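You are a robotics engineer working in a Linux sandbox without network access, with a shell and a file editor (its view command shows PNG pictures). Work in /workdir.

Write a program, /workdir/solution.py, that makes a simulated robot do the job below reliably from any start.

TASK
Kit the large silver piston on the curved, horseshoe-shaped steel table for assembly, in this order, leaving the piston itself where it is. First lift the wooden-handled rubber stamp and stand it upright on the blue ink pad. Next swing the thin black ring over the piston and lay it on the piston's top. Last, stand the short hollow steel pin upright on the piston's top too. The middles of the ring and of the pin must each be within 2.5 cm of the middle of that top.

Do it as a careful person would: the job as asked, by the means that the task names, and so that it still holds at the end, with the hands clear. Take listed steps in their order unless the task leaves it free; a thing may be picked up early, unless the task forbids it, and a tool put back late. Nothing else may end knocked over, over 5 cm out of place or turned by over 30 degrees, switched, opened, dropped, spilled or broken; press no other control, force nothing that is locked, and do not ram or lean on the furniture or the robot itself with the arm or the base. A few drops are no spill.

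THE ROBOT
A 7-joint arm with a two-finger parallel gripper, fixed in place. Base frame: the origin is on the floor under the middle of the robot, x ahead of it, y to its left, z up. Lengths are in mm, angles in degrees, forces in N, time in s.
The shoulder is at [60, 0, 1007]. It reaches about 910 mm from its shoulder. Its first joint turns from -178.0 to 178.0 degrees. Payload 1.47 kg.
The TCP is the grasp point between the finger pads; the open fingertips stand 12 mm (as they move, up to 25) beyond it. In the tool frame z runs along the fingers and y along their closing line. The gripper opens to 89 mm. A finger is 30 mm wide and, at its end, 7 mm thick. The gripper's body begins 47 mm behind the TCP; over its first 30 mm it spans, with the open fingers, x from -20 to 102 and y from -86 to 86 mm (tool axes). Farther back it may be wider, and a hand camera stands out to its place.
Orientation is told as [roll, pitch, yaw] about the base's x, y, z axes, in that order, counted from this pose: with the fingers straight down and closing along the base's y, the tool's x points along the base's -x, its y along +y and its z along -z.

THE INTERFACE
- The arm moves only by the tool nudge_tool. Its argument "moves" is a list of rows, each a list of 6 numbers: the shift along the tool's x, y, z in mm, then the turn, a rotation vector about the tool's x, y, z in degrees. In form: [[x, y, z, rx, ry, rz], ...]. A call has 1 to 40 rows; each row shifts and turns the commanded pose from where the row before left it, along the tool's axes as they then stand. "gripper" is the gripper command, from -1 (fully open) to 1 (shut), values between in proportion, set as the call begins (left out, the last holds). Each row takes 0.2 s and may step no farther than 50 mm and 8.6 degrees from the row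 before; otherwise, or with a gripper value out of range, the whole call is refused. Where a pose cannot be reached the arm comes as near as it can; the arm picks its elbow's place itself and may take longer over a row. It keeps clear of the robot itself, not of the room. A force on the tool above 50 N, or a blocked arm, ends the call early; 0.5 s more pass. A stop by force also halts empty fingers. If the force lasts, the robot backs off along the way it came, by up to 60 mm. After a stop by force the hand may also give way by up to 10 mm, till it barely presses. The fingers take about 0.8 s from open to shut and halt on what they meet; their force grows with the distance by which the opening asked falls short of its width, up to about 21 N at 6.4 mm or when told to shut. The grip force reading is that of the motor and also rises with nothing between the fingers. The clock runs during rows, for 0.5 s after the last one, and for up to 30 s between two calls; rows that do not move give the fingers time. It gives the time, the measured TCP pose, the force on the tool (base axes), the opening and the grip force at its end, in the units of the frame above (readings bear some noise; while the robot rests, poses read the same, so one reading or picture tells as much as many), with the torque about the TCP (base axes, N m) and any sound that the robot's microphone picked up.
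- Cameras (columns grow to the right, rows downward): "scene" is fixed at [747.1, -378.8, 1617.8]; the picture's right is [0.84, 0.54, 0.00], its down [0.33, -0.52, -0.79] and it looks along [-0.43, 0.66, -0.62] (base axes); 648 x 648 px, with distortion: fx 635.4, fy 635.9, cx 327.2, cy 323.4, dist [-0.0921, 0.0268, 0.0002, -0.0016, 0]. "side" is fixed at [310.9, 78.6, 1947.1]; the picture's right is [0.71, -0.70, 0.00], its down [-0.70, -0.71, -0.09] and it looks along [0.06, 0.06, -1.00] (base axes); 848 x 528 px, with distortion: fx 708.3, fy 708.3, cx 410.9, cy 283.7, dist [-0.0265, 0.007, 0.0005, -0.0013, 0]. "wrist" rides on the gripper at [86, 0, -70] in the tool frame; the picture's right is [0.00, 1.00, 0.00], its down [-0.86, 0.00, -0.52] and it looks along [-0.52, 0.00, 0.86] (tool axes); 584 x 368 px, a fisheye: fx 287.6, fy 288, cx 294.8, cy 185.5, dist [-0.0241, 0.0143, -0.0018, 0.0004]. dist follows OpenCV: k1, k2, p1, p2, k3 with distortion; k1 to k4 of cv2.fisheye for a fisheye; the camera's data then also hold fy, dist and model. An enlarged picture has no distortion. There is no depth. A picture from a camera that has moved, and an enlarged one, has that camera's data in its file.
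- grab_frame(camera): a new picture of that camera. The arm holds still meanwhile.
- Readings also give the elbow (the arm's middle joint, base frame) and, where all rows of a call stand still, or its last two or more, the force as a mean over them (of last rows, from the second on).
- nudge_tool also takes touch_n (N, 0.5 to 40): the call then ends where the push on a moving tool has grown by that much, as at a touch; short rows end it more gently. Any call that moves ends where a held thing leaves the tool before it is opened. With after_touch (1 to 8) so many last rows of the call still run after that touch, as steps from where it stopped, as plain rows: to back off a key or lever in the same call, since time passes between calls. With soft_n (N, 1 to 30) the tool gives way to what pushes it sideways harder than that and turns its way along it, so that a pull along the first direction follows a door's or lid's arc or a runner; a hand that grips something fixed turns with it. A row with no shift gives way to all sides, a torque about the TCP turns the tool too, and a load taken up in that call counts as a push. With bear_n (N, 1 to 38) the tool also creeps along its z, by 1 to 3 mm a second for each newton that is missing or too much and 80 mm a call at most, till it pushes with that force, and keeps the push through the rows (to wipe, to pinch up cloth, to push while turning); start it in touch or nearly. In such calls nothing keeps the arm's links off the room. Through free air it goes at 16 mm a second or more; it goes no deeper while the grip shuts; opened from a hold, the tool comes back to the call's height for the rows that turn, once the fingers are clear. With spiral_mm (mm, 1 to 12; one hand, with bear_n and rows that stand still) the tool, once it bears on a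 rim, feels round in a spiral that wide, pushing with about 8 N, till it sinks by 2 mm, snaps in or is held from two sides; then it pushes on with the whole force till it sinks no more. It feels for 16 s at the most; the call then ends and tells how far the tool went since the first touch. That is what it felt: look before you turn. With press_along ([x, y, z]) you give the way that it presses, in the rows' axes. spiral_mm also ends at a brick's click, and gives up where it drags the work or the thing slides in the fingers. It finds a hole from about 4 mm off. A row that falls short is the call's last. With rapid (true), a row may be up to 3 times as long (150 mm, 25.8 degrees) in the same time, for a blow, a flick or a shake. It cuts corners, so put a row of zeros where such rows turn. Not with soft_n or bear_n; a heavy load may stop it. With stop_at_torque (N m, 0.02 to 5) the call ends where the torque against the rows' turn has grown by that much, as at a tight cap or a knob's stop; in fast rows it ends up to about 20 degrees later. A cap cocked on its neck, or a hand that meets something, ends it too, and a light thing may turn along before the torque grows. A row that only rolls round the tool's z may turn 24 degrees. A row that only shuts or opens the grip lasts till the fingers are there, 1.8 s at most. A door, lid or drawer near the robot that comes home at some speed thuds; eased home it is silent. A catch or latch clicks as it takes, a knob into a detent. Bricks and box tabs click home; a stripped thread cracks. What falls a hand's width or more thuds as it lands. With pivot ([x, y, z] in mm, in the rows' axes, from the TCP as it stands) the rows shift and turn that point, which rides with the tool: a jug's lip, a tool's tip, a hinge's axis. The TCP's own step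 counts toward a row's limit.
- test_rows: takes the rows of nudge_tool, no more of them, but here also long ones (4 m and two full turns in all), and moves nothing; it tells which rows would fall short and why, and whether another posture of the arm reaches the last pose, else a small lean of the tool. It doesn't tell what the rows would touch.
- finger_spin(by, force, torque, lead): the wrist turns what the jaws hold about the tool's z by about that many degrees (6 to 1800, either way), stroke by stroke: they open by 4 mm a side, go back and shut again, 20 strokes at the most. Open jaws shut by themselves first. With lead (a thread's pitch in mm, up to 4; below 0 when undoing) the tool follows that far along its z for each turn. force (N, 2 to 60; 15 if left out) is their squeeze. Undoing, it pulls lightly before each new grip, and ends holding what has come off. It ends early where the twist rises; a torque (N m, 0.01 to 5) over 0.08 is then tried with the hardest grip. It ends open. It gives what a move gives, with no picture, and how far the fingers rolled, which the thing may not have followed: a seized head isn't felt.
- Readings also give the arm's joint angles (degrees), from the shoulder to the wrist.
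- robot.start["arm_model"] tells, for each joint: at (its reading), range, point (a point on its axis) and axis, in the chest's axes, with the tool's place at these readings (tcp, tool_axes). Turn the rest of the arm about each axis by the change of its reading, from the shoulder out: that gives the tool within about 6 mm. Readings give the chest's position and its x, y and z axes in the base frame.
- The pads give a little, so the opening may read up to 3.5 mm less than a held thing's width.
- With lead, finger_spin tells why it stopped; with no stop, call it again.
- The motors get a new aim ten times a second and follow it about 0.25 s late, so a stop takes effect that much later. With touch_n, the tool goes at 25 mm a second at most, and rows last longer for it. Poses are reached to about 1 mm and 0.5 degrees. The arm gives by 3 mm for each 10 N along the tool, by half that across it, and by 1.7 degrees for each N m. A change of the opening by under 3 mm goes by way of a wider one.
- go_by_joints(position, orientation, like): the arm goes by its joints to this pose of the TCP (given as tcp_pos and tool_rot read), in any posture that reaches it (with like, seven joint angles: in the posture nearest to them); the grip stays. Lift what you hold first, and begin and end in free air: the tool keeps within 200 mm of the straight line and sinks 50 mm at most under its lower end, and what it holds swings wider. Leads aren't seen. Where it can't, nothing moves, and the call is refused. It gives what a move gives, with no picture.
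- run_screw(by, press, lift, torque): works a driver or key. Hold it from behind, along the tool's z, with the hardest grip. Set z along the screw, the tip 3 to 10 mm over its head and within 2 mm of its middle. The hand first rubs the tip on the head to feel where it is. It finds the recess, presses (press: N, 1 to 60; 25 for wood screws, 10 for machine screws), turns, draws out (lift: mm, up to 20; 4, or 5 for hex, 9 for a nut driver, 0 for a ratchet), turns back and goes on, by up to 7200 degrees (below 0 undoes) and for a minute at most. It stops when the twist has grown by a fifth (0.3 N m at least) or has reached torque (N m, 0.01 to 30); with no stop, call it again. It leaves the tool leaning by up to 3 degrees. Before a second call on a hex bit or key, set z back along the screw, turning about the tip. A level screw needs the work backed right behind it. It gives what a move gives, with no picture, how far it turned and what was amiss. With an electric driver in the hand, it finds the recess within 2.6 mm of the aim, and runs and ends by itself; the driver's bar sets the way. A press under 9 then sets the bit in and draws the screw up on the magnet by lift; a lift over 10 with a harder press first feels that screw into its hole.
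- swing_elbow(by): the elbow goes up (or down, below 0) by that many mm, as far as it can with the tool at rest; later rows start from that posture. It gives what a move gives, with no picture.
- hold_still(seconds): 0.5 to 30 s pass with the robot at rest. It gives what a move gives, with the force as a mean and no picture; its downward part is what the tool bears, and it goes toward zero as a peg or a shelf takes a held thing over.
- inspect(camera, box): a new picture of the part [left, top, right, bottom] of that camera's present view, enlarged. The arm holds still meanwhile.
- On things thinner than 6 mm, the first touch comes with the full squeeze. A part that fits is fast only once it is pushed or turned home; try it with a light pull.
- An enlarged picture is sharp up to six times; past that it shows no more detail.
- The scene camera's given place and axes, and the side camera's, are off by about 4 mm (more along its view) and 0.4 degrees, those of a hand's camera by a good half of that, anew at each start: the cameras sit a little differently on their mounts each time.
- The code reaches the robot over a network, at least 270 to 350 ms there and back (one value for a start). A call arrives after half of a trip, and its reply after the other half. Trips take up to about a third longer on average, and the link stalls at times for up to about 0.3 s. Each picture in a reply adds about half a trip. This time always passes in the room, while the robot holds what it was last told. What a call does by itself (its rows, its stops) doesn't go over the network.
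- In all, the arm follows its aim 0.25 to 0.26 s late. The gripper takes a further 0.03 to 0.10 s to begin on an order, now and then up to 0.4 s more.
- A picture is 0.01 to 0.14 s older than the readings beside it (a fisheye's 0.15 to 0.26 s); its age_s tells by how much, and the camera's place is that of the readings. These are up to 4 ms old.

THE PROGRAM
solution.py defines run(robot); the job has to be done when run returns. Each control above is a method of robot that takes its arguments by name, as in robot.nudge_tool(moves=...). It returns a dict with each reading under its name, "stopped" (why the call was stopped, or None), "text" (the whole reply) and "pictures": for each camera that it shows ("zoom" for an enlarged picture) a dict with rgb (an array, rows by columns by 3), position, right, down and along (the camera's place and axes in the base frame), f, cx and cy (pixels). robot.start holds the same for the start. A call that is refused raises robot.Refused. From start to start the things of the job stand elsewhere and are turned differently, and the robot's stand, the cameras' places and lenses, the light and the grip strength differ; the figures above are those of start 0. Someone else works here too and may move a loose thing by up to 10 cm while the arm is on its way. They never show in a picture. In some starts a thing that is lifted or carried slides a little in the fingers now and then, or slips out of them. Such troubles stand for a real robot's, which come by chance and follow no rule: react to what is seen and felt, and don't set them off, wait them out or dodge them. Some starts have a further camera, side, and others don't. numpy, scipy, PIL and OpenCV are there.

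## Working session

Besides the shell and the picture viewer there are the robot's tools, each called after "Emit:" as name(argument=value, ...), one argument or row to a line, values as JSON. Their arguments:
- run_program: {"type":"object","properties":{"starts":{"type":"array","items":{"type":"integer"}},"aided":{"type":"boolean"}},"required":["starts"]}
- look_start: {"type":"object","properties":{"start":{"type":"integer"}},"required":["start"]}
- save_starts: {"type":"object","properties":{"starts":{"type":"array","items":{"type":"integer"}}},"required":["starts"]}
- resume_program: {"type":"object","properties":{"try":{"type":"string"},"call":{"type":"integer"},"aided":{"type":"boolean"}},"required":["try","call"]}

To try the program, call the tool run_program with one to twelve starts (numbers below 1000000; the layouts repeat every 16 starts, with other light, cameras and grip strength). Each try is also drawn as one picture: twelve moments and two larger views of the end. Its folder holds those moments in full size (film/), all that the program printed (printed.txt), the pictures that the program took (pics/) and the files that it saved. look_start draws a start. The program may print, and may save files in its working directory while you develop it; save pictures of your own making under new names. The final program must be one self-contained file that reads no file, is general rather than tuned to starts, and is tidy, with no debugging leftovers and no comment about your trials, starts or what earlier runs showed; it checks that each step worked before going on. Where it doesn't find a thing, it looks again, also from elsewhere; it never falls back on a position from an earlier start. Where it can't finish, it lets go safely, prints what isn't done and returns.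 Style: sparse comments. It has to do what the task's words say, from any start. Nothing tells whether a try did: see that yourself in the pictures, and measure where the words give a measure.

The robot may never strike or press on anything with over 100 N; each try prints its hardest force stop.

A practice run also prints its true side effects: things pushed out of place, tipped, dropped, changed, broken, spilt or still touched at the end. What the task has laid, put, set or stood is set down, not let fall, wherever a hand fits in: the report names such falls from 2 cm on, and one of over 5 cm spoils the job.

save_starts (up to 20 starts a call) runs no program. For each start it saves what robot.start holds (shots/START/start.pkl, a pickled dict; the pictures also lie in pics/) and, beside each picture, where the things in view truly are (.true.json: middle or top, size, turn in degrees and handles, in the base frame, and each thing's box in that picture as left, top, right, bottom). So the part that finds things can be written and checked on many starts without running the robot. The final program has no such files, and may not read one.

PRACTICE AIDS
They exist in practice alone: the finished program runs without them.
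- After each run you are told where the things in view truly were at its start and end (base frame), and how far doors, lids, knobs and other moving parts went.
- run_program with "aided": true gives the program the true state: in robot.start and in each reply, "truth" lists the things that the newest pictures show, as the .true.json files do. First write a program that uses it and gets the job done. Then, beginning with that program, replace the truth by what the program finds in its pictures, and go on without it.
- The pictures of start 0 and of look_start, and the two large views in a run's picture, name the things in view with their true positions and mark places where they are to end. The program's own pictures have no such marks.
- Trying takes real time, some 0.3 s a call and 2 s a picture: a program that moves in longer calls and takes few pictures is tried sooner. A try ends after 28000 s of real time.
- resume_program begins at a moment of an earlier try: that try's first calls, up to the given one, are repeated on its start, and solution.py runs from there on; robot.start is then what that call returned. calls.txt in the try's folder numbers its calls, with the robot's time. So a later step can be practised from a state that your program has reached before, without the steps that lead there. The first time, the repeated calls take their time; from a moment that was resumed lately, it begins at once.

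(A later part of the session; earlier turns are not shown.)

```bash
cd /workdir; sed -n 420,900p dev/core.py
```

```text
        self.table = self.load = None
        self.views = [View(picture) for picture in robot.start['pictures'].values()]
        self.set_down, self.done = set(), set()
        self.setbacks = 0

    # ---- looking

    def view(self, picture, *others):
        solids = [corners(box + [[-2], [2]]) for box in hand(self.arm.width)[:6]]
        if self.load and self.load.thing.kind != 'ring':
            solids += [self.load.held(points) for points, _ in self.load.thing.parts()]
        return View(picture, [points @ self.arm.axes.T + self.arm.pose[:3] for points in solids] + list(others))

    def look(self, skip=None):
        """Takes a hand picture and keeps up with the things that it shows."""
        view = self.view(self.robot.grab_frame(camera='wrist')['pictures']['wrist'])
        for kind, thing in self.things.items():
            if kind != skip and thing.floor < self.table + 8 and view.shows(thing):
                seen = refine(view, thing)
                if seen.score < 0.35:
                    rivals = [t for t in self.search([view], kind, thing.xy, 110) if t.rest == thing.rest]
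                    seen = best([seen] + [refine(view, t) for t in rivals[:2]])
                if seen.sure:
                    self.things[kind] = seen
        return view

    def enlarge(self, view, thing):
        height, width = view.grey.shape
        half = min(height / 2 - 1, (np.ptp(thing.outline()[:, 0]) / 2 + 55) * view.cam['f'] / np.linalg.norm(view.eye - thing.mark))
        u, v = np.clip(view.project(thing.mark), half, [width - 1 - half, height - 1 - half])
        reply = self.robot.inspect(camera='wrist', box=[int(x) for x in (u - half, v - half, u + half, v + half)])
        return self.view(reply['pictures']['zoom'])

    def fixed_views(self):
        cameras = [name for name in self.robot.start['pictures'] if name != 'wrist']
        return [View(self.robot.grab_frame(camera=name)['pictures'][name]) for name in cameras]

    def tiles(self, centre, radius, size):
        count = int(radius / size + 0.5)
        places = [centre + size * np.array(step) for step in product(range(-count, count + 1), repeat=2)]
        return [xy for xy in places if apart(xy, centre) < radius + size * 0.7 and self.in_range(xy, size * 0.7)]

    def in_range(self, xy, slack=0):
        bearing, piston = self.arm.bearing, self.things.get('piston')
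        aside = piston and not slack and abs(wrap(bearing(xy) - bearing(piston.xy))) > 100
        return not aside and 150 - slack < apart(xy, self.arm.shoulder) < 740 + slack

    def floor_at(self, xy, kind):
        bases = [self.things[base] for base in TOPS if base in self.things and kind in GRIPS]
        return max([self.table] + [base.top for base in bases if base.covers(xy)])

    def search(self, views, kind, centre, radius):
        """Likely places of a thing, upright or fallen, on the table or on another thing, best first."""
        size = 120 if kind in ('pin', 'stamp') else 240
        places = [(xy, self.table) for xy in self.tiles(centre, radius, size)]
        places += [(base.xy, base.top) for base in self.things.values()
                   if base.kind in TOPS and kind in GRIPS and apart(base.xy, centre) < radius + 60]
        guesses = [Thing(kind, xy, floor, rest=rest) for xy, floor in places for rest in RESTS[kind]
                   if rest == 'up' or kind in self.things]
        found = [fit(views, guess, size / 2 + 2, 2, guess.yaws) for guess in guesses]
        return sorted((thing for thing in found if self.in_range(thing.xy) and apart(thing.xy, centre) < radius + 30
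                       and abs(self.floor_at(thing.xy, kind) - thing.floor) < 5), key=lambda thing: -thing.score)

    def confirm(self, view, guess):
        close = self.enlarge(view, guess)
        thing = refine(close, guess)
        in_recess = thing.kind == 'ring' and thing.floor > self.table + 100 and 'pin' not in self.done
        return thing if thing.sure and (not in_recess or black_all_round(close, thing)) else None

    def guesses(self, kind):
        """Where the thing was; then the likeliest places round there, seen from two sides; then those in all cameras."""
        last, piston = self.things.get(kind), self.things['piston'].xy
        if last is None:
            yield from self.search(self.views, kind, piston, 700)[:2]
        else:
            if last.score:
                yield last
            across = turn('z', self.arm.bearing(last.xy))[:2, 1] * (45 + 15 * (self.setbacks % 3))
            yield from self.search([self.overlook(last.xy + side * across, kind) for side in (-1, 1)], kind, last.xy, 200)[:3]
        views = self.fixed_views()
        views += [self.overlook(xy, kind) for xy in [piston] + self.places] + self.fixed_views()
        yield from self.search(views, kind, piston, 700)[:6]

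    def find(self, kind):
        for guess in self.guesses(kind):
            thing = self.confirm(self.overlook(guess.xy, kind), guess)
            if thing:
                self.things[kind] = thing
                return thing
        raise Stuck(f'the {kind} was not found')

    def find_piston(self):
        """Finds the piston that carries the stamp, and the table's height from the size of its top."""
        shoulder, height = self.arm.shoulder, self.arm.pose[2]
        for attempt in range(4):
            pistons = [fit(self.views, Thing('piston', xy, top - 125), 180, 4, [0])
                       for top in np.arange(height - 400, height - 70, 25) for xy in self.tiles(shoulder[:2], 740, 360)]
            pistons = sorted((p for p in pistons if self.in_range(p.xy)), key=lambda p: -p.score)[:24]
            stamps = [Thing('stamp', p.xy, p.top) for p in pistons]
            piston = best(replace(p, score=p.score + 2 * fit(self.views, s, 24, 3, s.yaws).score) for p, s in zip(pistons, stamps))
            self.table = piston.floor
            view = self.overlook(piston.xy + [30 * attempt, -30 * attempt])
            piston = best(fit([view], replace(piston, floor=piston.floor + dz), 70, 2, [0]) for dz in range(-60, 61, 6))
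            close = self.enlarge(view, piston)
            ray = (piston.xy - close.eye[:2]) / (piston.mark[2] - close.eye[2])
            piston = best(fit([close], replace(piston, xy=piston.xy + ray * dz, floor=piston.floor + dz), 4, 0.6, [0])
                          for dz in range(-8, 9))
            stamp = Thing('stamp', piston.xy, piston.top)
            stamp = refine(close, fit([close], stamp, 45, 1.5, stamp.yaws))
            if piston.sure and (stamp.sure or attempt):
                self.views.append(view)
                self.table = piston.floor
                self.things.update(piston=piston, stamp=stamp)
                return
            self.views = self.fixed_views() + [view]
        raise Stuck('the piston was not found')

    # ---- moving

    def obstacles(self, skip=None):
        return np.vstack([np.zeros((0, 3))] + [thing.cloud() for kind, thing in self.things.items() if kind != skip])

    def aloft(self, xy, z):
        """A pose about over xy with the camera outward, leaning and drawn in as far as the reach demands."""
        shoulder = self.arm.shoulder
        radius = apart(xy, shoulder)
        for more in range(0, 60, 2):
            share = (max(radius, 335) - max(0, more - 12) * 6) / radius
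            pose = np.array([*shoulder[:2] + share * (xy - shoulder[:2]), z, self.arm.bearing(xy), min(12 + more, 24)])
            if self.arm.posture(pose) is not None:
                return pose
        raise Stuck('a place is out of reach')

    def rise(self):
        arm, goal = self.arm, self.aloft(self.arm.pose[:2], self.table + CRUISE)
        if arm.pose[2] < goal[2] - 15:
            unturned = np.r_[goal[:3], arm.pose[3:]]
            self.travel(goal if arm.posture(unturned) is None else unturned)

    def overlook(self, xy, skip=None):
        self.rise()
        self.arm.fly(self.aloft(xy, self.table + CRUISE))
        return self.look(skip)

    def gap(self):
        return 15 if not self.load or self.load.thing.kind == 'ring' else 25

    def route(self, goal, step):
        """A straight way; but a load meets or leaves the piston on the ring's side, well over the table, and unturning."""
        start, piston, via = self.arm.pose, self.things.get('piston'), []
        if self.load:
            near, far = sorted((start, goal), key=lambda pose: apart(pose, piston.xy))
            if apart(near, piston.xy) < 80 and apart(far, piston.xy) > 230:
                way = self.places[0] - piston.xy
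                via = [np.r_[piston.xy + 170 * way / np.linalg.norm(way), near[2:]]]
        stops = [np.r_[pose[:2], start[2], pose[3:]] if self.load else pose for pose in (start, *via, goal)]
        return np.array([start] + [pose for a, b in zip(stops, stops[1:]) for pose in line(a, b, step)])

    def travel(self, goal):
        """Goes to goal over what is in the way; a load is kept low."""
        start, load, gap = self.arm.pose, self.load, self.gap()
        step, climb = (18, 42) if load else (30, 35)
        boxes, points = hand(self.arm.width), self.obstacles()
        hull = np.vstack([corners(box) for box in boxes])
        if load:
            outline = load.thing.outline()
            hull = np.vstack([hull, load.held(outline)])
            # Room to spare under the load, in case it slides.
            room = load.held(np.vstack([outline, outline - [0, 0, gap - 15]]))
            boxes = np.concatenate([boxes, [[room.min(0), room.max(0)]]])
        path = self.route(goal, step)
        path[-1, 2] = goal[2]
        for i, pose in enumerate(path):
            low = self.table + gap - (hull @ frame(pose)[2]).min()
            low = low if load and 0 < i < len(path) - 1 else max(low, pose[2])
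            close = points[np.linalg.norm(points[:, :2] - pose[:2], axis=1) < 260]
            pose[2] = max(low, self.table + CRUISE)
            while pose[2] > low and (room := clearance(pose, boxes, close) - gap) > 0.5:
                pose[2] = max(low, pose[2] - room)
        index = np.arange(len(path))
        path[:, 2] = (path[:, 2] - climb * np.abs(index - index[:, None])).max(1)
        self.arm.follow(line(start, path[0], 30) + list(path[1:]) + line(path[-1], goal, step))

    def choose(self, holds):
        """The hold with the most room for the hand and the easiest posture."""
        kind, rated = holds[0].thing.kind, []
        points = self.obstacles(kind)
        points = points[points[:, 2] > holds[0].thing.floor + 3]
        favourite = 45 * ((self.setbacks + 1) % 3 - 1)
        for hold in holds:
            boxes, poses = hand(opening(hold.width)), [raised(hold.pose, by) for by in (0, 25, 50)]
            lowest = hold.pose[2] + (np.vstack([corners(box) for box in boxes[6:]]) @ frame(hold.pose)[2]).min()
            room = min(20, lowest - hold.thing.floor, *(clearance(pose, boxes, points) for pose in poses))
            postures = [self.arm.posture(pose) for pose in poses[::2]] if room > 2 else [None]
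            if all(joints is not None for joints in postures):
                # Leaning far back, the upper arm would come down on what stands behind the robot.
                strain = 0.3 * abs(postures[0][6] - favourite) + 8 * max(0, -33 - postures[0][1])
                rated.append((hold.cost + strain - 10 * room, hold))
        if not rated:
            raise Setback(f'there is no room for the hand at the {kind}')
        return min(rated, key=lambda entry: entry[0])[1]

    def headings(self, xy):
        return self.arm.bearing(xy) + np.arange(-140, 141, 10)

    # ---- handling

    def grasps(self, thing):
        """Ways to take the thing. A fallen one is best taken aslant, so that a quarter turn of the hand stands it up."""
        width, length, upright, lying = GRIPS[thing.kind]
        headings = self.headings(thing.xy)
        if thing.kind == 'ring':
            return [Hold(thing, on_floor(thing.xy, thing.floor, heading, lean, width), width, cost=7 * abs(lean))
                    for heading, lean in product(headings, (-22, -11, 0, 11, 22))]
        if thing.rest == 'up':
            piston = self.things['piston']
            least = self.aloft(piston.xy, piston.top + NEAR)[4]
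            return [Hold(thing, np.array([*thing.at([0, 0, upright]), heading, lean]), width, cost=cost)
                    for heading, (lean, cost) in product(headings, ((least, 0), (24, 12), (-24, 120)))]
        holds, outward = [], self.arm.bearing(thing.xy)
        for end in [thing] + [replace(thing, yaw=thing.yaw + 180)] * (thing.kind == 'pin'):
            for about, lean in product((0, 90, 180, 270), range(-30, 56, 17)):
                place, span = (length / 2, length) if about % 180 else (lying, width)
                pose = on_floor(end.at([0, 0, place])[:2], end.floor, outward + wrap(end.yaw + about - outward), lean, span)
                swing = {(0, -30): 1, (180, 55): -1}.get((about, lean), 0) * (98 if thing.rest == 'end' else 90)
                holds.append(Hold(end, pose, span, swing, 0 if swing else 150 + span))
        return holds

    def approach(self, thing):
        """Brings the open hand over the thing, and aims anew from there."""
        arm, kind = self.arm, thing.kind
        hold = self.choose(self.grasps(thing))
        arm.fly(np.r_[arm.pose[:3], hold.pose[3:]])
        for _ in range(3):
            arm.grip(opening(hold.width))
            self.travel(np.r_[hold.pose[:2], thing.floor + NEAR, hold.pose[3:]])
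            thing = self.things[kind] = refine(self.look(kind), thing)
            if not thing.sure:
                self.things[kind].score = 0
                raise Setback(f'the {kind} has moved')
            hold = self.choose([replace(h, cost=h.cost + 2 * np.abs(h.pose - hold.pose)[3:].sum()) for h in self.grasps(thing)])
            if apart(hold.pose, arm.pose) < 10 and np.abs(hold.pose - arm.pose)[3:].max() < 8:
                arm.move(np.r_[hold.pose[:2], arm.pose[2], hold.pose[3:]], 10)
                return hold
        raise Setback(f'the {kind} keeps moving')

    def pick(self, thing):
        arm, kind = self.arm, thing.kind
        hold = self.approach(thing)
        low = kind == 'ring' or thing.rest != 'up'
        if arm.move(raised(hold.pose, 16 * low), 5, touch_n=4):
            raise Setback('a finger met something')
        if low and (not arm.move(raised(hold.pose, -14), 2, touch_n=2.5) or arm.pose[2] > hold.pose[2] + 11):
            raise Setback(f'the fingers did not get down beside the {kind}')
        if thing.rest != 'up':
            arm.move(raised(arm.pose, tip(hold.width) - tip(arm.width)), 5)
        # Squeezed hard, the ring would spring away if it slipped.
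        arm.grip(hold.width - 3 if kind == 'ring' else 0)
        self.set_down.discard(kind)
        if not self.grips(hold):
            raise Setback(f'the fingers missed the {kind}')
        self.load = replace(hold, pose=np.r_[hold.pose[:2], arm.pose[2], hold.pose[3:]])
        del self.things[kind]
        arm.move(raised(self.load.pose, self.gap()), 5)
        self.check_grip()

    def grips(self, hold):
        return -(1.8 if hold.thing.kind == 'ring' else 6) < self.arm.width - hold.width < 5

    def holding(self):
        return self.load and self.arm.width > (self.load.width - 1.8 if self.load.thing.kind == 'ring' else 4)

    def check_grip(self):
        if not self.grips(self.load):
            raise Setback('the grip is lost')

    def restings(self, xy, floor, swing=0):
        """Holds that rest the load at xy: as it rested, or stood up by the swing."""
        load, holds = self.load, []
        thing = load.thing
        foot = load.held(thing.at([0, 0, 0]) if swing else np.array([*thing.xy, thing.floor]))
        for heading, more in product(self.headings(xy), range(0, 16, 3) if thing.kind == 'ring' else [0]):
            pose = np.array([0, 0, 0, heading, load.pose[4] + swing + more])
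            pose[:3] = [*xy, floor] - frame(pose) @ foot
            across = frame(pose) @ frame(load.pose).T @ thing.axes[:, 1]
            yaw = np.degrees(np.arctan2(-across[0], across[1])) if swing else thing.yaw + heading - load.pose[3]
            rested = Thing(thing.kind, xy, floor, yaw, 'up' if swing else thing.rest, score=1)
            holds.append(Hold(rested, pose, load.width, cost=10 * more + 0.1 * abs(heading - self.arm.pose[3])))
        return holds

    def lower(self, hold):
        """Sets the load down by touch, lets go and rises clear of it."""
        arm, pose, kind = self.arm, hold.pose, hold.thing.kind
        arm.move(np.r_[pose[:2], arm.pose[2], pose[3:]], 8)
        if not arm.move(raised(pose, -12), 2, touch_n=2.5):
            raise Setback(f'the {kind} met nothing to rest on')
        early = arm.pose[2] - pose[2]
        if early > 10 and hold.thing.floor > self.table + 100:
            # It may hang askew too, and would then topple off the piston.
            self.load.pose = raised(self.load.pose, early)
            raise Setback(f'the {kind} has slid in the fingers')
        self.check_grip()
        self.things[kind], self.load = hold.thing, None
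        arm.grip(opening(hold.width))
        arm.move(raised(arm.pose, 45), 10)

    def put_on(self, name):
        for _ in range(4):
            base = self.things[name]
            holds = self.restings(base.xy, base.top)
            for hold in holds if name == 'pad' else []:
                hold.cost += 0.7 * abs(wrap(hold.thing.yaw - base.yaw, 180))
            hold = self.choose(holds)
            self.travel(raised(hold.pose, 1.5 * self.gap()))
            self.check_grip()
            view = self.look(name)
            seen = refine(view, base)
            if not seen.sure:
                seen = next(iter(self.search(self.fixed_views() + [view], name, base.xy, 130)), base)
                seen = seen if apart(seen.xy, base.xy) > 15 else base
            self.things[name] = seen
            if apart(seen.xy, base.xy) < 10:
                self.lower(replace(hold, thing=replace(hold.thing, xy=seen.xy), pose=hold.pose + [*seen.xy - base.xy, 0, 0, 0]))
                self.set_down.add(hold.thing.kind)
                return
        raise Setback(f'the {name} keeps moving')

    def put_on_table(self):
        """Sets the load down on a free spot nearby, between places where things have stood."""
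        here, points = self.arm.pose[:2], self.obstacles()
        known = cv2.convexHull(np.float32(self.places + [self.things['piston'].xy, self.load.thing.xy]))
        spots = []
        for xy in self.tiles(here, 400, 16):
            inside = cv2.pointPolygonTest(known, tuple(map(float, xy)), True)
            if inside > -8:
                room = np.linalg.norm(points[:, :2] - xy, axis=1).min()
                spots.append((0.15 * apart(xy, here) - min(room, 100) - min(inside, 20), xy))
        spots = sorted(spots, key=lambda spot: spot[0])[:15:3]
        hold = self.choose([replace(hold, cost=hold.cost + 3 * cost + 300 * (swing != self.load.swing))
                            for (cost, xy), swing in product(spots, {self.load.swing, 0})
                            for hold in self.restings(xy, self.table, swing)])
        self.travel(raised(hold.pose, self.gap()))
        self.check_grip()
        self.lower(hold)

    def let_go(self):
        """Sets down what is still held, on the table or at worst right below, and leaves the hand open."""
        arm = self.arm
        try:
            if self.holding():
                self.put_on_table()
        except Setback:
            if self.holding():
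                arm.move(raised(arm.pose, self.table - arm.pose[2]), 3, touch_n=2.5)
        if self.load:
            self.things[self.load.thing.kind] = replace(self.load.thing, xy=arm.pose[:2], floor=self.table, score=0)
        self.load = None
        arm.grip(max(opening(arm.width), 50))

    def in_place(self, thing, name):
        base = self.things[name]
        return thing.rest == 'up' and abs(thing.floor - base.top) < 5 and apart(thing.xy, base.xy) < 18

    def transfer(self, kind, name):
        for _ in range(12):
            try:
                thing = self.find(kind)
                # In the recess the ring is too low to be gripped again.
                if self.in_place(thing, name) and (kind in self.set_down or kind == 'ring'):
                    return
                self.pick(thing)
                if thing.rest == 'up':
                    self.put_on(name)
                else:
                    self.put_on_table()
            except Setback:
                self.setbacks += 1
                self.let_go()
        raise Stuck(f'the {kind} could not be put on the {name}')

    def work(self):
        self.find_piston()
        for kind in ('ring', 'pin', 'pad'):
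            self.places.append(self.find(kind).xy)
        self.things['bolt'] = best(self.search(self.views, 'bolt', self.things['piston'].xy, 400))
        # The second round checks that the earlier steps still hold.
        for kind, name in 2 * STEPS:
            self.done.discard(kind)
            self.transfer(kind, name)
            self.done.add(kind)

    def withdraw(self):
        self.let_go()
        if self.table is not None:
            self.rise()


def run(robot):
    job = Job(robot)
    try:
        job.work()
    except (Stuck, Setback, robot.Refused) as trouble:
        left = ', '.join(f'the {kind} on the {name}' for kind, name in STEPS if kind not in job.done)
        print(f'Not done: {left} ({trouble}).')
    try:
        job.withdraw()
    except (Stuck, Setback, robot.Refused) as trouble:
        print(f'The hand could not be drawn clear ({trouble}).')
```

```bash
cd /workdir; cat dev/footer.py; cat dev/emulate.py; cat dev/t6.py; cat dev/t7.py; cat dev/log.py; ls runs; ls runs/016_start35
```

```text
import sys as _sys, time as _time, traceback as _tb
def _show(x):
    if isinstance(x, Thing): return f'<{x.kind} {x.rest} {x.xy[0]:.1f},{x.xy[1]:.1f} z{x.floor:.1f} yaw{x.yaw:.0f} s{x.score:.2f}>'
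    if isinstance(x, np.ndarray): return str(np.round(x, 1).tolist()) if x.size < 9 else f'arr{x.shape}'
    if isinstance(x, (list, tuple)): return '[' + ', '.join(_show(y) for y in x[:3]) + (f' ..{len(x)}' if len(x) > 3 else '') + ']'
    if isinstance(x, View): return 'view'
    if isinstance(x, Hold): return f'H{_show(x.pose)}w{x.width}sw{x.swing}'
    if isinstance(x, float): return f'{x:.1f}'
    return str(x)[:60]
_OUT = []; _D = [0]
def _trace(owner, name, pre=False):
    f = getattr(owner, name) if not isinstance(owner, dict) else owner[name]
    def g(*a, **k):
        args = ', '.join(_show(x) for x in a if not isinstance(x, (Job, Arm)))
        if pre: _OUT.append(' ' * _D[0] + f'> {name}({args})')
        _D[0] += 1; t = _time.process_time()
        try:
            r = f(*a, **k)
        except Exception as e:
            _OUT.append(' ' * _D[0] + f'!! {name}({args}) {e!r}'[:300]); raise
        finally:
            _D[0] -= 1
        if not pre or r is not None: _OUT.append(' ' * _D[0] + f'{name}({args}) = {_show(r)} {_time.process_time() - t:.1f}s')
        return r
    if isinstance(owner, dict): owner[name] = g
    else: setattr(owner, name, g)
for _n in ('find', 'find_piston', 'pick', 'put_on', 'put_on_table', 'let_go', 'lower'):
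    if hasattr(Job, _n): _trace(Job, _n, True)
for _n in ('search', 'choose', 'confirm'): _trace(Job, _n)
for _n in ('refine', 'black_all_round'): _trace(globals(), _n)
class _Spy:
    def __init__(s, robot): s.r = robot; s.start = robot.start; s.Refused = robot.Refused; s.n = 0; s.T = {}; s.tcp = np.zeros(3)
    def __getattr__(s, name):
        def call(**k):
            r = getattr(s.r, name)(**k); s.n += 1
            m = f'#{s.n} {name} ' + ' '.join(f'{a}={len(b) if a == "moves" else _show(b)}' for a, b in k.items() if a not in ('like', 'orientation'))
            if 'tcp_pos' in r:
                s.tcp = np.array(r['tcp_pos'])
                m += f" t{r['t']} {r['tcp_pos']} {r['tool_rot']} F{r['force'][2]} w{r['grip_width']}/{r['finger_force']} j{np.round(r['joint angles']).astype(int).tolist()}"
                m += ''.join(' | ' + l[:70] for l in r['text'].split('\n') if any(w in l for w in ('stopped', 'heard', 'reach', 'leant')))
            _OUT.append(' ' * _D[0] + m)
            for t in r.get('truth', []):
                o = s.T.get(t['name'])
                if 'tilt' in t and 'small' not in t['name'] and (not o or np.abs(np.subtract(o['centre'], t['centre'])).max() > 1.1 or abs(o['tilt'] - t['tilt']) > 1):
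                    _OUT.append(f"          TRUE {t['name']} {t['centre']} yaw {t['yaw']} tilt {t['tilt']} rel {_show(t['centre'] - s.tcp)}"); s.T[t['name']] = t
            return r
        return call
_run = run
def run(robot):
    try:
        (globals().get('_custom') or _run)(_Spy(robot))
    except Exception:
        _OUT.append(_tb.format_exc()); print(_tb.format_exc()[-200:])
    open('out.txt', 'w').write('\n'.join(_OUT) + '\n')
    print('cpu', round(_time.process_time()), '; '.join(l.split('!!')[1].strip().split('(')[0] + ':' + l.split("('")[-1].replace('stopped in row', '')[:34] for l in _OUT if '!!' in l and any(w in l for w in ('pick(', 'put_on(', 'put_on_table(', 'find'))))

# dev only: lets the load go somewhere along the carry, to practise the recovery
_J = []
_init = Job.__init__
def _init2(self, robot):
    _init(self, robot); _J.append(self)
    _J.append(np.random.default_rng(int(abs(robot.start['pictures']['scene']['position'][0]) * 1000) + _SEED))
    _J.append(list(_KINDS))
Job.__init__ = _init2
_follow = Arm.follow
def _follow2(self, poses, **options):
    job, rng, kinds = _J
    if job.load and job.load.thing.kind in kinds and len(poses) > 9 and not options and job.load.thing.rest == 'up':
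        kind = job.load.thing.kind; kinds.remove(kind)
        k = int(rng.uniform(*_RANGE[kind]) * (len(poses) - 2)) + 1
        tilt = [0, 0, 0, 0, rng.choice([-1, 1]) * rng.uniform(*_TILT) * (kind != 'ring')]
        if poses[k][2] > job.table + 115: tilt[4] *= 0.2
        if self.posture(poses[k] + tilt) is None: tilt[4] = abs(tilt[4])
        _follow(self, poses[:k] + line(poses[k - 1], poses[k] + tilt, 16))
        rows = [np.r_[self.axes.T @ ((poses[k] - poses[k - 1])[:3] * [1, 1, 0]), 0, 0, 0].tolist()] * 2
        self.note(self.robot.nudge_tool(moves=rows, gripper=-1.0))
        self.grip(72 if kind == 'ring' else 0)
        _OUT.append(f'EMULATED {kind} row {k}/{len(poses)} tilt {tilt[4]:.0f}')
        raise Setback('emulated slip')
    return _follow(self, poses, **options)
Arm.follow = _follow2
import sys, pickle, re, glob, numpy as np
sys.path.insert(0, 'dev')
from core import *
st = pickle.load(open('shots/0/start.pkl', 'rb'))
class R: start = st
arm = Arm(R)
print(arm.model['range'].tolist())
pairs = []
for f in glob.glob('runs/013*/out.txt') + glob.glob('runs/016_start35/out.txt'):
    prev = None
    for l in open(f):
        m = re.search(r'#\d+ (\w+) (.*?)t[\d.]+ (\[.*?\]) (\[.*?\]) F.*? j(\[.*?\])', l)
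        if not m: continue
        arm.note(dict(tcp_pos=eval(m[3]), tool_rot=eval(m[4]), grip_width=0, **{'joint angles': eval(m[5])}))
        cur = (arm.pose.copy(), arm.joints.astype(float))
        if prev and m[1] == 'nudge_tool' and np.abs(cur[1] - prev[1]).max() > 25: pairs.append((prev, cur))
        prev = cur
def sim(j, poses, W, gain=0, ref=None):
    for pose in poses:
        for it in range(2):
            points, axes, place, tool = arm.chain(j)
            e = np.r_[pose[:3] - place, 200 * Rotation.from_matrix(frame(pose) @ tool.T).as_rotvec()]
            J = np.c_[np.cross(axes, place - points), 200 * axes].T
            Jp = W[:, None] * J.T @ np.linalg.inv(J * W @ J.T + 100 * np.eye(6))
            j = j + np.degrees(Jp @ e)
            if gain: j = j + gain * (np.eye(7) - Jp @ J) @ (ref - j)
    return j
print(len(pairs))
for name, W in (('plain', np.ones(7)),):
    errs = []
    for (p0, j0), (p1, j1) in pairs:
        j = sim(j0, line(p0, p1, 18), W)
        errs.append(np.abs(j - j1).max())
        if abs(j1[2] - j0[2]) > 25: print(j0.astype(int), j1.astype(int), j.round().astype(int))
    print(name, np.percentile(errs, [50, 75, 90, 100]))
import sys, glob, json, numpy as np, cv2
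sys.path.insert(0, 'dev')
from core import *
def load(f):
    cam = json.load(open(f[:-4] + '.json')); cam['rgb'] = cv2.imread(f)[..., ::-1]
    return View(cam)
def crop(f, p, half=22, n=190):
    v = load(f); uv = v.project(np.array(p, float)); r = half * v.cam['f'] / np.linalg.norm(v.eye - p)
    M = np.array([[n / 2 / r, 0, n / 2 - uv[0] * n / 2 / r], [0, n / 2 / r, n / 2 - uv[1] * n / 2 / r]])
    im = cv2.warpAffine(cv2.imread(f), M, (n, n), flags=cv2.INTER_CUBIC)
    cv2.putText(im, f[14:-9].replace('/pics', ''), (2, 12), 0, 0.4, (0, 255, 0))
    return im
if __name__ == '__main__':
    L = [('38/008', (240, 339, 1005)), ('38/145', (240, 339, 1005)), ('38/186', (379, 193, 1005)), ('38/203', (616, 102, 1128)), ('38/211', (616, 102, 1128)), ('36/007', (357, 242, 1005)),
         ('36/167', (491, 88, 1005)), ('36/186', (664, 106, 1128)), ('41/007', (473, 56, 1005)), ('41/281', (471, 88, 1005)), ('41/298', (664, 106, 1128)), ('36/128', (357, 242, 1005))]
    ims = [crop(f'runs/016_start{a[:2]}/pics/{a[3:]}_zoom.png', p) for a, p in L]
    cv2.imwrite('/tmp/m.png', np.vstack([np.hstack(ims[:6]), np.hstack(ims[6:])]))
import sys, re
# log.py run first_call last_call [kind]
lines = open(f'/workdir/runs/{sys.argv[1]}/out.txt').read().split('\n')
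a, b = int(sys.argv[2]), int(sys.argv[3]); kind = sys.argv[4] if len(sys.argv) > 4 else None
brief = len(sys.argv) > 5
n = 0
for l in lines:
    m = re.match(r'\s*#(\d+)', l)
    if m: n = int(m.group(1))
    if not a <= n <= b: continue
    l = l.strip()
    if 'grab_frame' in l or 'inspect' in l or l.startswith('> lower') or l.startswith('> let_go') or l.startswith('!! lower'): continue
    if l.startswith('refine'):
        if brief or (kind and f'<{kind}' not in l): continue
        l = 'refine ' + l.split(' = ')[1]
    if l.startswith('choose'): l = 'choose ' + l.split(') = ')[-1]
    if l.startswith('confirm'): l = 'confirm ' + l.split('(view, ')[1]
    if l.startswith('search'): l = 'search ' + l.split(' = ')[1]
    if l.startswith('!! choose') or l.startswith('find('): continue
    if l.startswith('#'):
        if brief and '|' not in l: continue
        l = re.sub(r'position=\[.*?\] ', '', l).replace('nudge_tool moves=', 'n').replace('go_by_joints', 'fly').replace('gripper=', 'g').replace('touch_n=', 'T')
        l = re.sub(r' t[\d.]+ ', ' ', l).replace('stopped in row', 'row').replace('the force on the tool changed by as much as was asked', 'touch').replace('the commanded pose is now', '')
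    l = re.sub(r'(\d)\.\d(?=[,\]> ])', r'\1', l).replace(', ', ',')
    l = re.sub(r' [\d.]+s$', '', l)
    print(l[:170])
002_start0
003_start0
004_start0
005_start1
005_start10
005_start11
005_start14
005_start2
005_start3
005_start4
005_start5
005_start6
005_start7
005_start8
005_start9
006_start1
007_start10
008_start9
009_start9
010_start3
012_start0
012_start1
013_start16
013_start17
013_start21
013_start23
013_start26
013_start27
013_start30
013_start31
014_start32
014_start33
014_start34
014_start35
014_start36
014_start37
014_start38
014_start39
015_start32
015_start33
016_start34
016_start35
016_start36
016_start37
016_start38
016_start39
016_start40
016_start41
calls.txt
film
film.png
out.txt
pics
printed.txt
solution.py
```

View /workdir/start0/pics/000_scene.png

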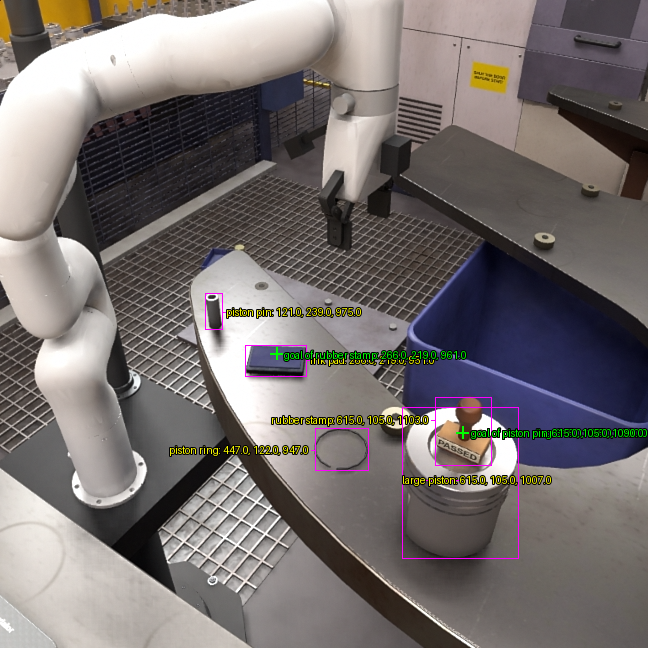

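```bash
cd /workdir; python dev/log.py 016_start35 0 200 stamp | cut -c1-150 | sed -n 1,110p
```

```text
> find_piston()
#1 fly [651,99,1231] [0,17,-170] F0 w89.1/0 j[10,20,-1,52,0,90,0]
TRUE rubber stamp [665,105,1103] yaw 0 tilt 0 rel [13,5,-128]
TRUE ink pad [229,262,951] yaw -46 tilt 0 rel [-422,162,-280]
TRUE piston ring [442,178,947] yaw 130 tilt 0 rel [-209,78,-284]
TRUE large piston [665,105,1007] yaw 25 tilt 0 rel [13,5,-224]
TRUE piston pin [376,290,975] yaw 31 tilt 0 rel [-275,190,-256]
refine <stamp up 666,105 z1069 yaw0 s0.90>
> find(ring)
search [<ring up 440,174 z946 yaw0 s1.15>,<ring up 664,102 z1069 yaw0 s0.78>,<ring up 232,250 z946 yaw0 s0.29> ..16]
#4 fly [439,174,1231] [0,12,-155] F0 w89.1/0 j[24,-15,0,92,0,91,0]
confirm <ring up 440,174 z946 yaw0 s1.15>) = <ring up 444,179 z946 yaw0 s0.88>
> find(pin)
search [<pin up 368,286 z946 yaw0 s1.04>,<pin up 364,286 z946 yaw0 s0.75>,<pin up 368,282 z946 yaw0 s0.72> ..51]
#7 fly [368,285,1231] [0,11,-137] F0 w89.1/0 j[43,-14,0,91,0,91,0]
confirm <pin up 368,286 z946 yaw0 s1.04>) = <pin up 377,291 z946 yaw0 s0.89>
> find(pad)
search [<pad up 222,258 z946 yaw135 s1.37>,<pad up 502,588 z946 yaw90 s0.39>,<pad up 770,-73 z946 yaw0 s0.37> ..11]
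#10 fly [238,282,1231] [0,12,-122] F-0 w89.1/0 j[56,-30,1,104,1,94,-1]
confirm <pad up 222,258 z946 yaw135 s1.37>) = <pad up 230,263 z946 yaw135 s0.95>
search [<bolt up 536,200 z946 yaw0 s1.01>,<bolt up 544,198 z946 yaw0 s0.38>,<bolt up 748,-247 z946 yaw0 s0.28> ..7]
> find(stamp)
#13 fly [666,106,1232] [-0,19,-170] F0 w89.1/0 j[10,22,0,50,0,88,0]
refine <stamp up 666,105 z1069 yaw0 s0.92>
confirm <stamp up 666,105 z1069 yaw0 s0.90>) = <stamp up 666,105 z1069 yaw0 s0.92>
> pick(<stamp up 666,105 z1069 yaw0 s0.92>)
choose H[666,105,1123,9,12]w28sw0
#16 n4 g-0 [666,105,1230] [-0,19,-170] F-0 w58.2/0 j[10,22,0,51,0,88,0]
#17 n4 [666,106,1181] [0,12,-170] F-0 w58.2/0 j[10,26,0,49,0,92,0]
refine <stamp up 666,105 z1069 yaw0 s0.88>
choose H[666,105,1123,9,12]w28sw0
#19 n1 [667,105,1181] [0,12,-170] F-0 w58.2/0 j[10,27,0,48,0,93,0]
#20 n12 T4 [665,104,1123] [0,12,-170] F0 w58.2/0 j[10,20,0,70,0,79,0]
#21 n4 g1 [665,104,1123] [0,12,-169] F0 w28.2/27 j[10,20,0,70,0,79,0]
#22 n6 [666,105,1147] [0,12,-170] F-0 w28.2/28 j[10,22,0,62,0,84,0]
TRUE rubber stamp [666,106,1127] yaw 0 tilt 1 rel [-0,0,-20]
> put_on(pad)
choose H[230,263,1013,-32,12]w28sw0
#23 n4 [634,116,1167] [0,15,-170] F-0 w28.2/28 j[11,12,0,73,-1,80,2]
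TRUE rubber stamp [635,117,1148] yaw 0 tilt 3 rel [0,0,-19]
#24 n2 g-1 [601,126,1168] [0,15,-170] F-0 w88.7/0 j[12,6,1,82,-1,78,4]
TRUE rubber stamp [705,119,1089] yaw 175 tilt 102 rel [103,-7,-79]
#25 n4 g1 [601,125,1168] [0,15,-170] F-0 w0.0/22 j[12,6,1,82,-1,78,4]
EMULATED stamp row 2/29 tilt 3
!! put_on(pad) Setback('emulated slip')
#26 n4 g-0 [601,125,1168] [0,15,-170] F0 w50.0/0 j[12,6,1,82,-1,78,4]
> find(stamp)
#27 n5 [602,125,1231] [-0,15,-170] F0 w50.0/0 j[12,12,1,63,-1,90,4]
#28 fly [615,67,1231] [-0,12,-173] F1 w50.0/0 j[8,17,-1,54,1,97,0]
#30 fly [588,184,1230] [0,12,-160] F0 w50.0/0 j[16,17,4,54,-2,97,1]
search [<stamp end 724,116 z1069 yaw0 s0.67>,<stamp side 724,118 z1069 yaw15 s0.54>,<stamp end 699,35 z946 yaw285 s0.41> ..32]
#32 fly [689,110,1230] [-0,23,-170] F0 w50.0/0 j[10,23,1,50,0,83,0]
refine <stamp end 725,121 z1069 yaw6 s0.72>
confirm <stamp end 724,116 z1069 yaw0 s0.67>) = <stamp end 725,121 z1069 yaw6 s0.72>
> pick(<stamp end 725,121 z1069 yaw6 s0.72>)
choose H[722,121,1095,6,38]w28sw0
#35 fly [689,111,1231] [0,38,-173] F-0 w50.0/0 j[11,7,0,81,-4,54,6]
#36 n4 g-0 [689,111,1231] [0,38,-173] F0 w58.0/0 j[11,7,0,81,-4,54,6]
#37 n5 [722,120,1179] [-0,38,-174] F0 w58.0/0 j[11,12,0,83,-4,47,7]
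refine <stamp end 724,122 z1069 yaw6 s0.72>
choose H[721,121,1095,6,38]w28sw0
#39 n1 [721,121,1180] [0,37,-173] F-0 w58.0/0 j[12,12,0,83,-4,47,7]
#40 n14 T4 [722,122,1112] [-0,38,-174] F0 w58.0/0 j[11,12,0,95,-5,36,8]
#41 n16 T2 [721,121,1096] [0,37,-173] F0 w58.0/0 j[11,12,0,97,-6,34,9] | row 10: the force on the tool changed by as much as was ask
#42 n1 [721,121,1099] [0,38,-173] F-0 w58.0/0 j[11,12,0,96,-6,34,9]
#43 n4 g1 [721,121,1099] [0,38,-173] F-0 w28.3/28 j[11,12,0,96,-6,34,9]
#44 n6 [722,121,1125] [-0,38,-174] F-0 w28.3/28 j[11,12,0,93,-5,38,8]
TRUE rubber stamp [705,121,1114] yaw 174 tilt 102 rel [-17,-0,-11]
> put_on_table()
!! put_on_table() Setback('there is no room for the hand at the stamp')
> put_on_table()
!! put_on_table() Setback('there is no room for the hand at the stamp')
#45 n40 T2 [722,120,1099] [0,37,-173] F0 w28.3/28 j[11,12,0,96,-6,34,8] | row 11: the force on the tool changed by as much as was ask
TRUE rubber stamp [705,119,1089] yaw 177 tilt 102 rel [-17,-1,-10]
#46 n4 g-0 [722,120,1099] [0,38,-173] F-0 w57.8/0 j[11,12,0,96,-6,34,8]
> find(stamp)
#47 n7 [685,115,1230] [0,38,-173] F0 w57.8/0 j[11,6,0,82,-4,54,7]
#48 fly [700,44,1230] [0,23,-176] F0 w57.8/0 j[5,24,-2,50,1,83,0]
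#50 fly [674,182,1231] [-0,23,-163] F-0 w57.8/0 j[15,24,3,50,-1,83,0]
search [<stamp end 724,116 z1069 yaw0 s0.51>,<stamp side 724,118 z1069 yaw15 s0.41>,<stamp up 704,120 z1069 yaw165 s0.29> ..25]
#52 fly [688,111,1230] [0,23,-170] F0 w57.8/0 j[10,23,1,52,0,82,0]
refine <stamp end 725,121 z1069 yaw6 s0.73>
confirm <stamp end 724,116 z1069 yaw0 s0.51>) = <stamp end 725,121 z1069 yaw6 s0.73>
> pick(<stamp end 725,121 z1069 yaw6 s0.73>)
choose H[727,121,1094,6,21]w28sw0
#55 n5 [728,120,1182] [0,21,-174] F-0 w57.8/0 j[11,36,0,38,-2,86,4]
refine <stamp end 726,122 z1069 yaw6 s0.68>
choose H[728,122,1094,6,21]w28sw0
#57 n1 [727,122,1182] [0,21,-174] F0 w57.8/0 j[11,36,0,38,-2,86,5]
#58 n15 T4 [728,121,1109] [0,21,-174] F0 w57.8/0 j[11,26,0,66,-2,67,5]
#59 n15 T2 [728,122,1094] [0,21,-173] F0 w57.8/0 j[11,25,0,70,-2,64,5] | row 11: the force on the tool changed by as much as was ask
#60 n1 [728,122,1097] [0,21,-174] F-0 w57.8/0 j[11,25,0,69,-2,65,5]
#61 n4 g1 [727,122,1098] [0,20,-173] F1 w28.0/28 j[11,25,0,69,-2,65,5]
#62 n6 [727,122,1123] [0,20,-174] F-0 w28.0/27 j[11,27,0,63,-2,70,5]
TRUE rubber stamp [705,120,1113] yaw 176 tilt 102 rel [-22,-2,-10]
> put_on_table()
choose H[360,236,975,68,21]w28sw0
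#63 n29 [360,237,1000] [0,21,-112] F-1 w28.0/28 j[40,-32,-6,146,11,48,-40]
TRUE rubber stamp [352,216,991] yaw -122 tilt 102 rel [-8,-21,-9]
#64 n1 [360,235,1000] [0,21,-112] F-1 w28.0/28 j[40,-32,-6,147,11,48,-40]
TRUE rubber stamp [352,214,990] yaw -122 tilt 102 rel [-8,-21,-10]
#65 n19 T2 [361,235,974] [0,21,-111] F0 w28.0/28 j[40,-30,-7,150,12,43,-42] | row 15: the force on the tool changed by as much as was ask
TRUE rubber stamp [353,214,966] yaw -118 tilt 108 rel [-8,-21,-8]
#66 n4 g-0 [361,235,974] [0,21,-111] F0 w57.9/0 j[40,-30,-7,150,12,43,-42]
#67 n5 [360,234,1019] [0,21,-111] F0 w57.9/0 j[39,-32,-6,144,11,51,-40]
> find(stamp)
#68 n10 [361,236,1232] [-0,20,-111] F-0 w57.9/0 j[39,-26,-6,104,10,85,-34]
#69 fly [359,234,1231] [0,12,-142] F0 w57.9/0 j[38,-22,0,97,0,92,0]
refine <stamp end 362,234 z946 yaw68 s0.78>
confirm <stamp end 359,234 z946 yaw68 s1.00>) = <stamp end 362,234 z946 yaw68 s0.78>
```

```bash
cd /workdir; python dev/log.py 016_start35 69 110 stamp | cut -c1-150 | grep -v "^refine" | head -50; echo; grep -n "choose\|EMUL\|> pick" runs/016_start40/out.txt | sed 's/choose(.*) = /choose /' | cut -c1-120 | head -24
```

```text
#69 fly [359,234,1231] [0,12,-142] F0 w57.9/0 j[38,-22,0,97,0,92,0]
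confirm <stamp end 359,234 z946 yaw68 s1.00>) = <stamp end 362,234 z946 yaw68 s0.78>
> pick(<stamp end 362,234 z946 yaw68 s0.78>)
choose H[363,236,971,68,21]w28sw0
#72 fly [359,234,1232] [0,21,-112] F0 w57.9/0 j[30,-27,0,104,13,85,-37]
#73 n8 [363,235,1060] [-0,21,-111] F-0 w57.9/0 j[30,-32,1,137,15,59,-43]
choose H[362,236,971,68,21]w28sw0
#75 n1 [362,235,1059] [0,20,-112] F0 w57.9/0 j[30,-33,1,137,15,59,-43]
#76 n15 T4 [361,235,985] [0,20,-111] F0 w57.9/0 j[31,-30,1,148,17,47,-46]
#77 n15 T2 [362,235,970] [0,21,-112] F0 w57.9/0 j[32,-29,1,150,18,44,-47] | row 10: the force on the tool changed by as much as was ask
#78 n1 [362,235,973] [-0,21,-112] F0 w57.9/0 j[32,-29,1,149,18,44,-47]
#79 n4 g1 [362,235,974] [0,21,-112] F2 w28.0/27 j[32,-29,1,149,18,44,-47]
#80 n6 [361,236,998] [-0,21,-112] F-1 w28.8/27 j[31,-31,1,146,17,49,-46]
TRUE rubber stamp [351,213,979] yaw 65 tilt 79 rel [-10,-23,-19]
> put_on_table()
choose H[345,238,974,89,21]w28sw0
#81 n9 [345,237,1000] [-0,20,-90] F-1 w28.8/27 j[37,-29,-5,143,18,56,-67]
TRUE rubber stamp [344,213,981] yaw 87 tilt 79 rel [-1,-24,-19]
#82 n1 [346,238,1000] [-0,20,-90] F0 w28.8/28 j[37,-29,-5,143,18,56,-67]
#83 n20 T2 [346,238,980] [0,21,-90] F-0 w28.5/28 j[37,-28,-6,146,19,52,-68] | row 12: the force on the tool changed by as much as was ask
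TRUE rubber stamp [345,214,969] yaw -94 tilt 101 rel [-1,-24,-11]
#84 n4 g-0 [346,238,980] [0,21,-90] F0 w57.8/0 j[37,-28,-6,146,19,52,-68]
TRUE rubber stamp [346,219,966] yaw -94 tilt 107 rel [-0,-19,-14]
#85 n5 [346,238,1026] [0,21,-90] F-0 w57.8/0 j[36,-30,-5,140,17,60,-66]
> find(stamp)
#86 n9 [346,240,1231] [-0,21,-90] F0 w57.8/0 j[37,-23,-6,101,16,92,-57]
#87 fly [345,236,1231] [0,12,-140] F0 w57.8/0 j[39,-23,0,99,0,92,0]
confirm <stamp end 345,236 z946 yaw90 s1.00>) = <stamp end 348,240 z946 yaw87 s0.79>
> pick(<stamp end 348,240 z946 yaw87 s0.79>)
choose H[348,242,971,86,21]w28sw0
#90 fly [345,236,1231] [0,21,-93] F0 w57.8/0 j[28,-24,0,102,18,92,-57]
#91 n8 [347,243,1057] [-0,21,-93] F-0 w57.8/0 j[28,-30,2,135,20,65,-64]
choose H[347,242,971,86,21]w28sw0
#93 n1 [348,243,1057] [-0,20,-93] F0 w57.8/0 j[28,-30,2,134,20,65,-63]
#94 n15 T4 [347,241,987] [0,21,-93] F-1 w57.8/0 j[29,-29,2,145,23,53,-67]
#95 n15 T2 [348,242,970] [-0,21,-93] F0 w57.8/0 j[30,-27,2,146,24,51,-69] | row 11: the force on the tool changed by as much as was ask
#96 n1 [348,242,973] [-0,21,-93] F-0 w57.8/0 j[30,-27,2,146,24,51,-68]
#97 n4 g1 [347,242,974] [-0,21,-93] F1 w28.3/28 j[30,-28,2,146,24,51,-68]
#98 n6 [346,242,998] [0,21,-93] F-0 w29.3/0 j[29,-30,2,144,22,55,-66]
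TRUE rubber stamp [344,218,979] yaw 83 tilt 77 rel [-2,-24,-19]
> put_on_table()
choose H[347,243,974,50,21]w28sw0
#99 n12 [347,243,999] [-0,20,-129] F0 w29.3/28 j[20,-36,16,149,21,47,-27]
TRUE rubber stamp [332,226,979] yaw 50 tilt 80 rel [-15,-17,-20]
#100 n1 [348,243,1000] [0,21,-129] F0 w29.3/28 j[20,-36,17,149,21,47,-26]
#101 n20 T2 [347,243,976] [-0,20,-130] F1 w28.4/28 j[21,-35,17,152,22,43,-27] | row 14: the force on the tool changed by as much as was ask
TRUE rubber stamp [332,227,966] yaw -134 tilt 107 rel [-15,-16,-10]
#102 n4 g-0 [347,243,976] [-0,20,-130] F-0 w58.1/0 j[21,-35,17,152,22,43,-27]
#103 n5 [347,244,1021] [-0,21,-130] F-0 w58.1/0 j[20,-37,16,146,20,51,-26]
> find(stamp)

50:> pick(<stamp up 662.7,106.0 z1067.2 yaw0 s0.91>)
51: choose H[662.7, 106.0, 1121.2, 10.0, 12.0]w28sw0.0 0.4s
58: choose H[662.7, 106.0, 1121.2, 10.0, 12.0]w28sw0.0 0.5s
65: choose H[240.9, 304.2, 1008.2, -40.8, 12.0]w28sw0.0 0.1s
72:EMULATED stamp row 22/29 tilt 19
101:> pick(<stamp end 407.7,224.9 z944.2 yaw9 s0.78>)
102: choose H[409.7, 225.2, 969.4, 9.0, 21.0]w28sw0 0.1s
111: choose H[410.9, 227.0, 969.4, 9.0, 21.0]w28sw0 0.1s
120: choose H[460.5, 131.3, 978.5, -11.7, 21.0]w28sw0.0 0.3s
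140:> pick(<stamp end 457.9,132.9 z944.2 yaw-12 s0.80>)
141: choose H[459.9, 132.5, 969.4, -11.7, 21.0]w28sw0 0.1s
148: choose H[461.1, 134.3, 969.4, -11.7, 21.0]w28sw0 0.1s
157: choose H[463.1, 133.8, 974.3, -11.5, 21.0]w28sw0.0 0.3s
177:> pick(<stamp end 460.5,136.0 z944.2 yaw-9 s0.79>)
178: choose H[462.5, 135.7, 969.4, -8.5, 21.0]w28sw0 0.1s
185: choose H[463.7, 136.9, 969.4, -8.5, 21.0]w28sw0 0.1s
195: choose H[464.3, 136.3, 974.1, -11.2, 21.0]w28sw0.0 0.3s
215:> pick(<stamp end 461.7,137.9 z944.2 yaw-8 s0.79>)
216: choose H[463.7, 137.6, 969.4, -8.2, 21.0]w28sw0 0.1s
223: choose H[464.9, 138.8, 969.4, -8.2, 21.0]w28sw0 0.1s
233: choose H[466.4, 138.1, 974.1, -11.1, 21.0]w28sw0.0 0.3s
254:> pick(<stamp end 463.2,138.5 z944.2 yaw-11 s0.80>)
255: choose H[465.2, 138.1, 969.4, -11.1, 21.0]w28sw0 0.1s
262: choose H[467.6, 139.3, 969.4, -11.1, 21.0]w28sw0 0.1s
```

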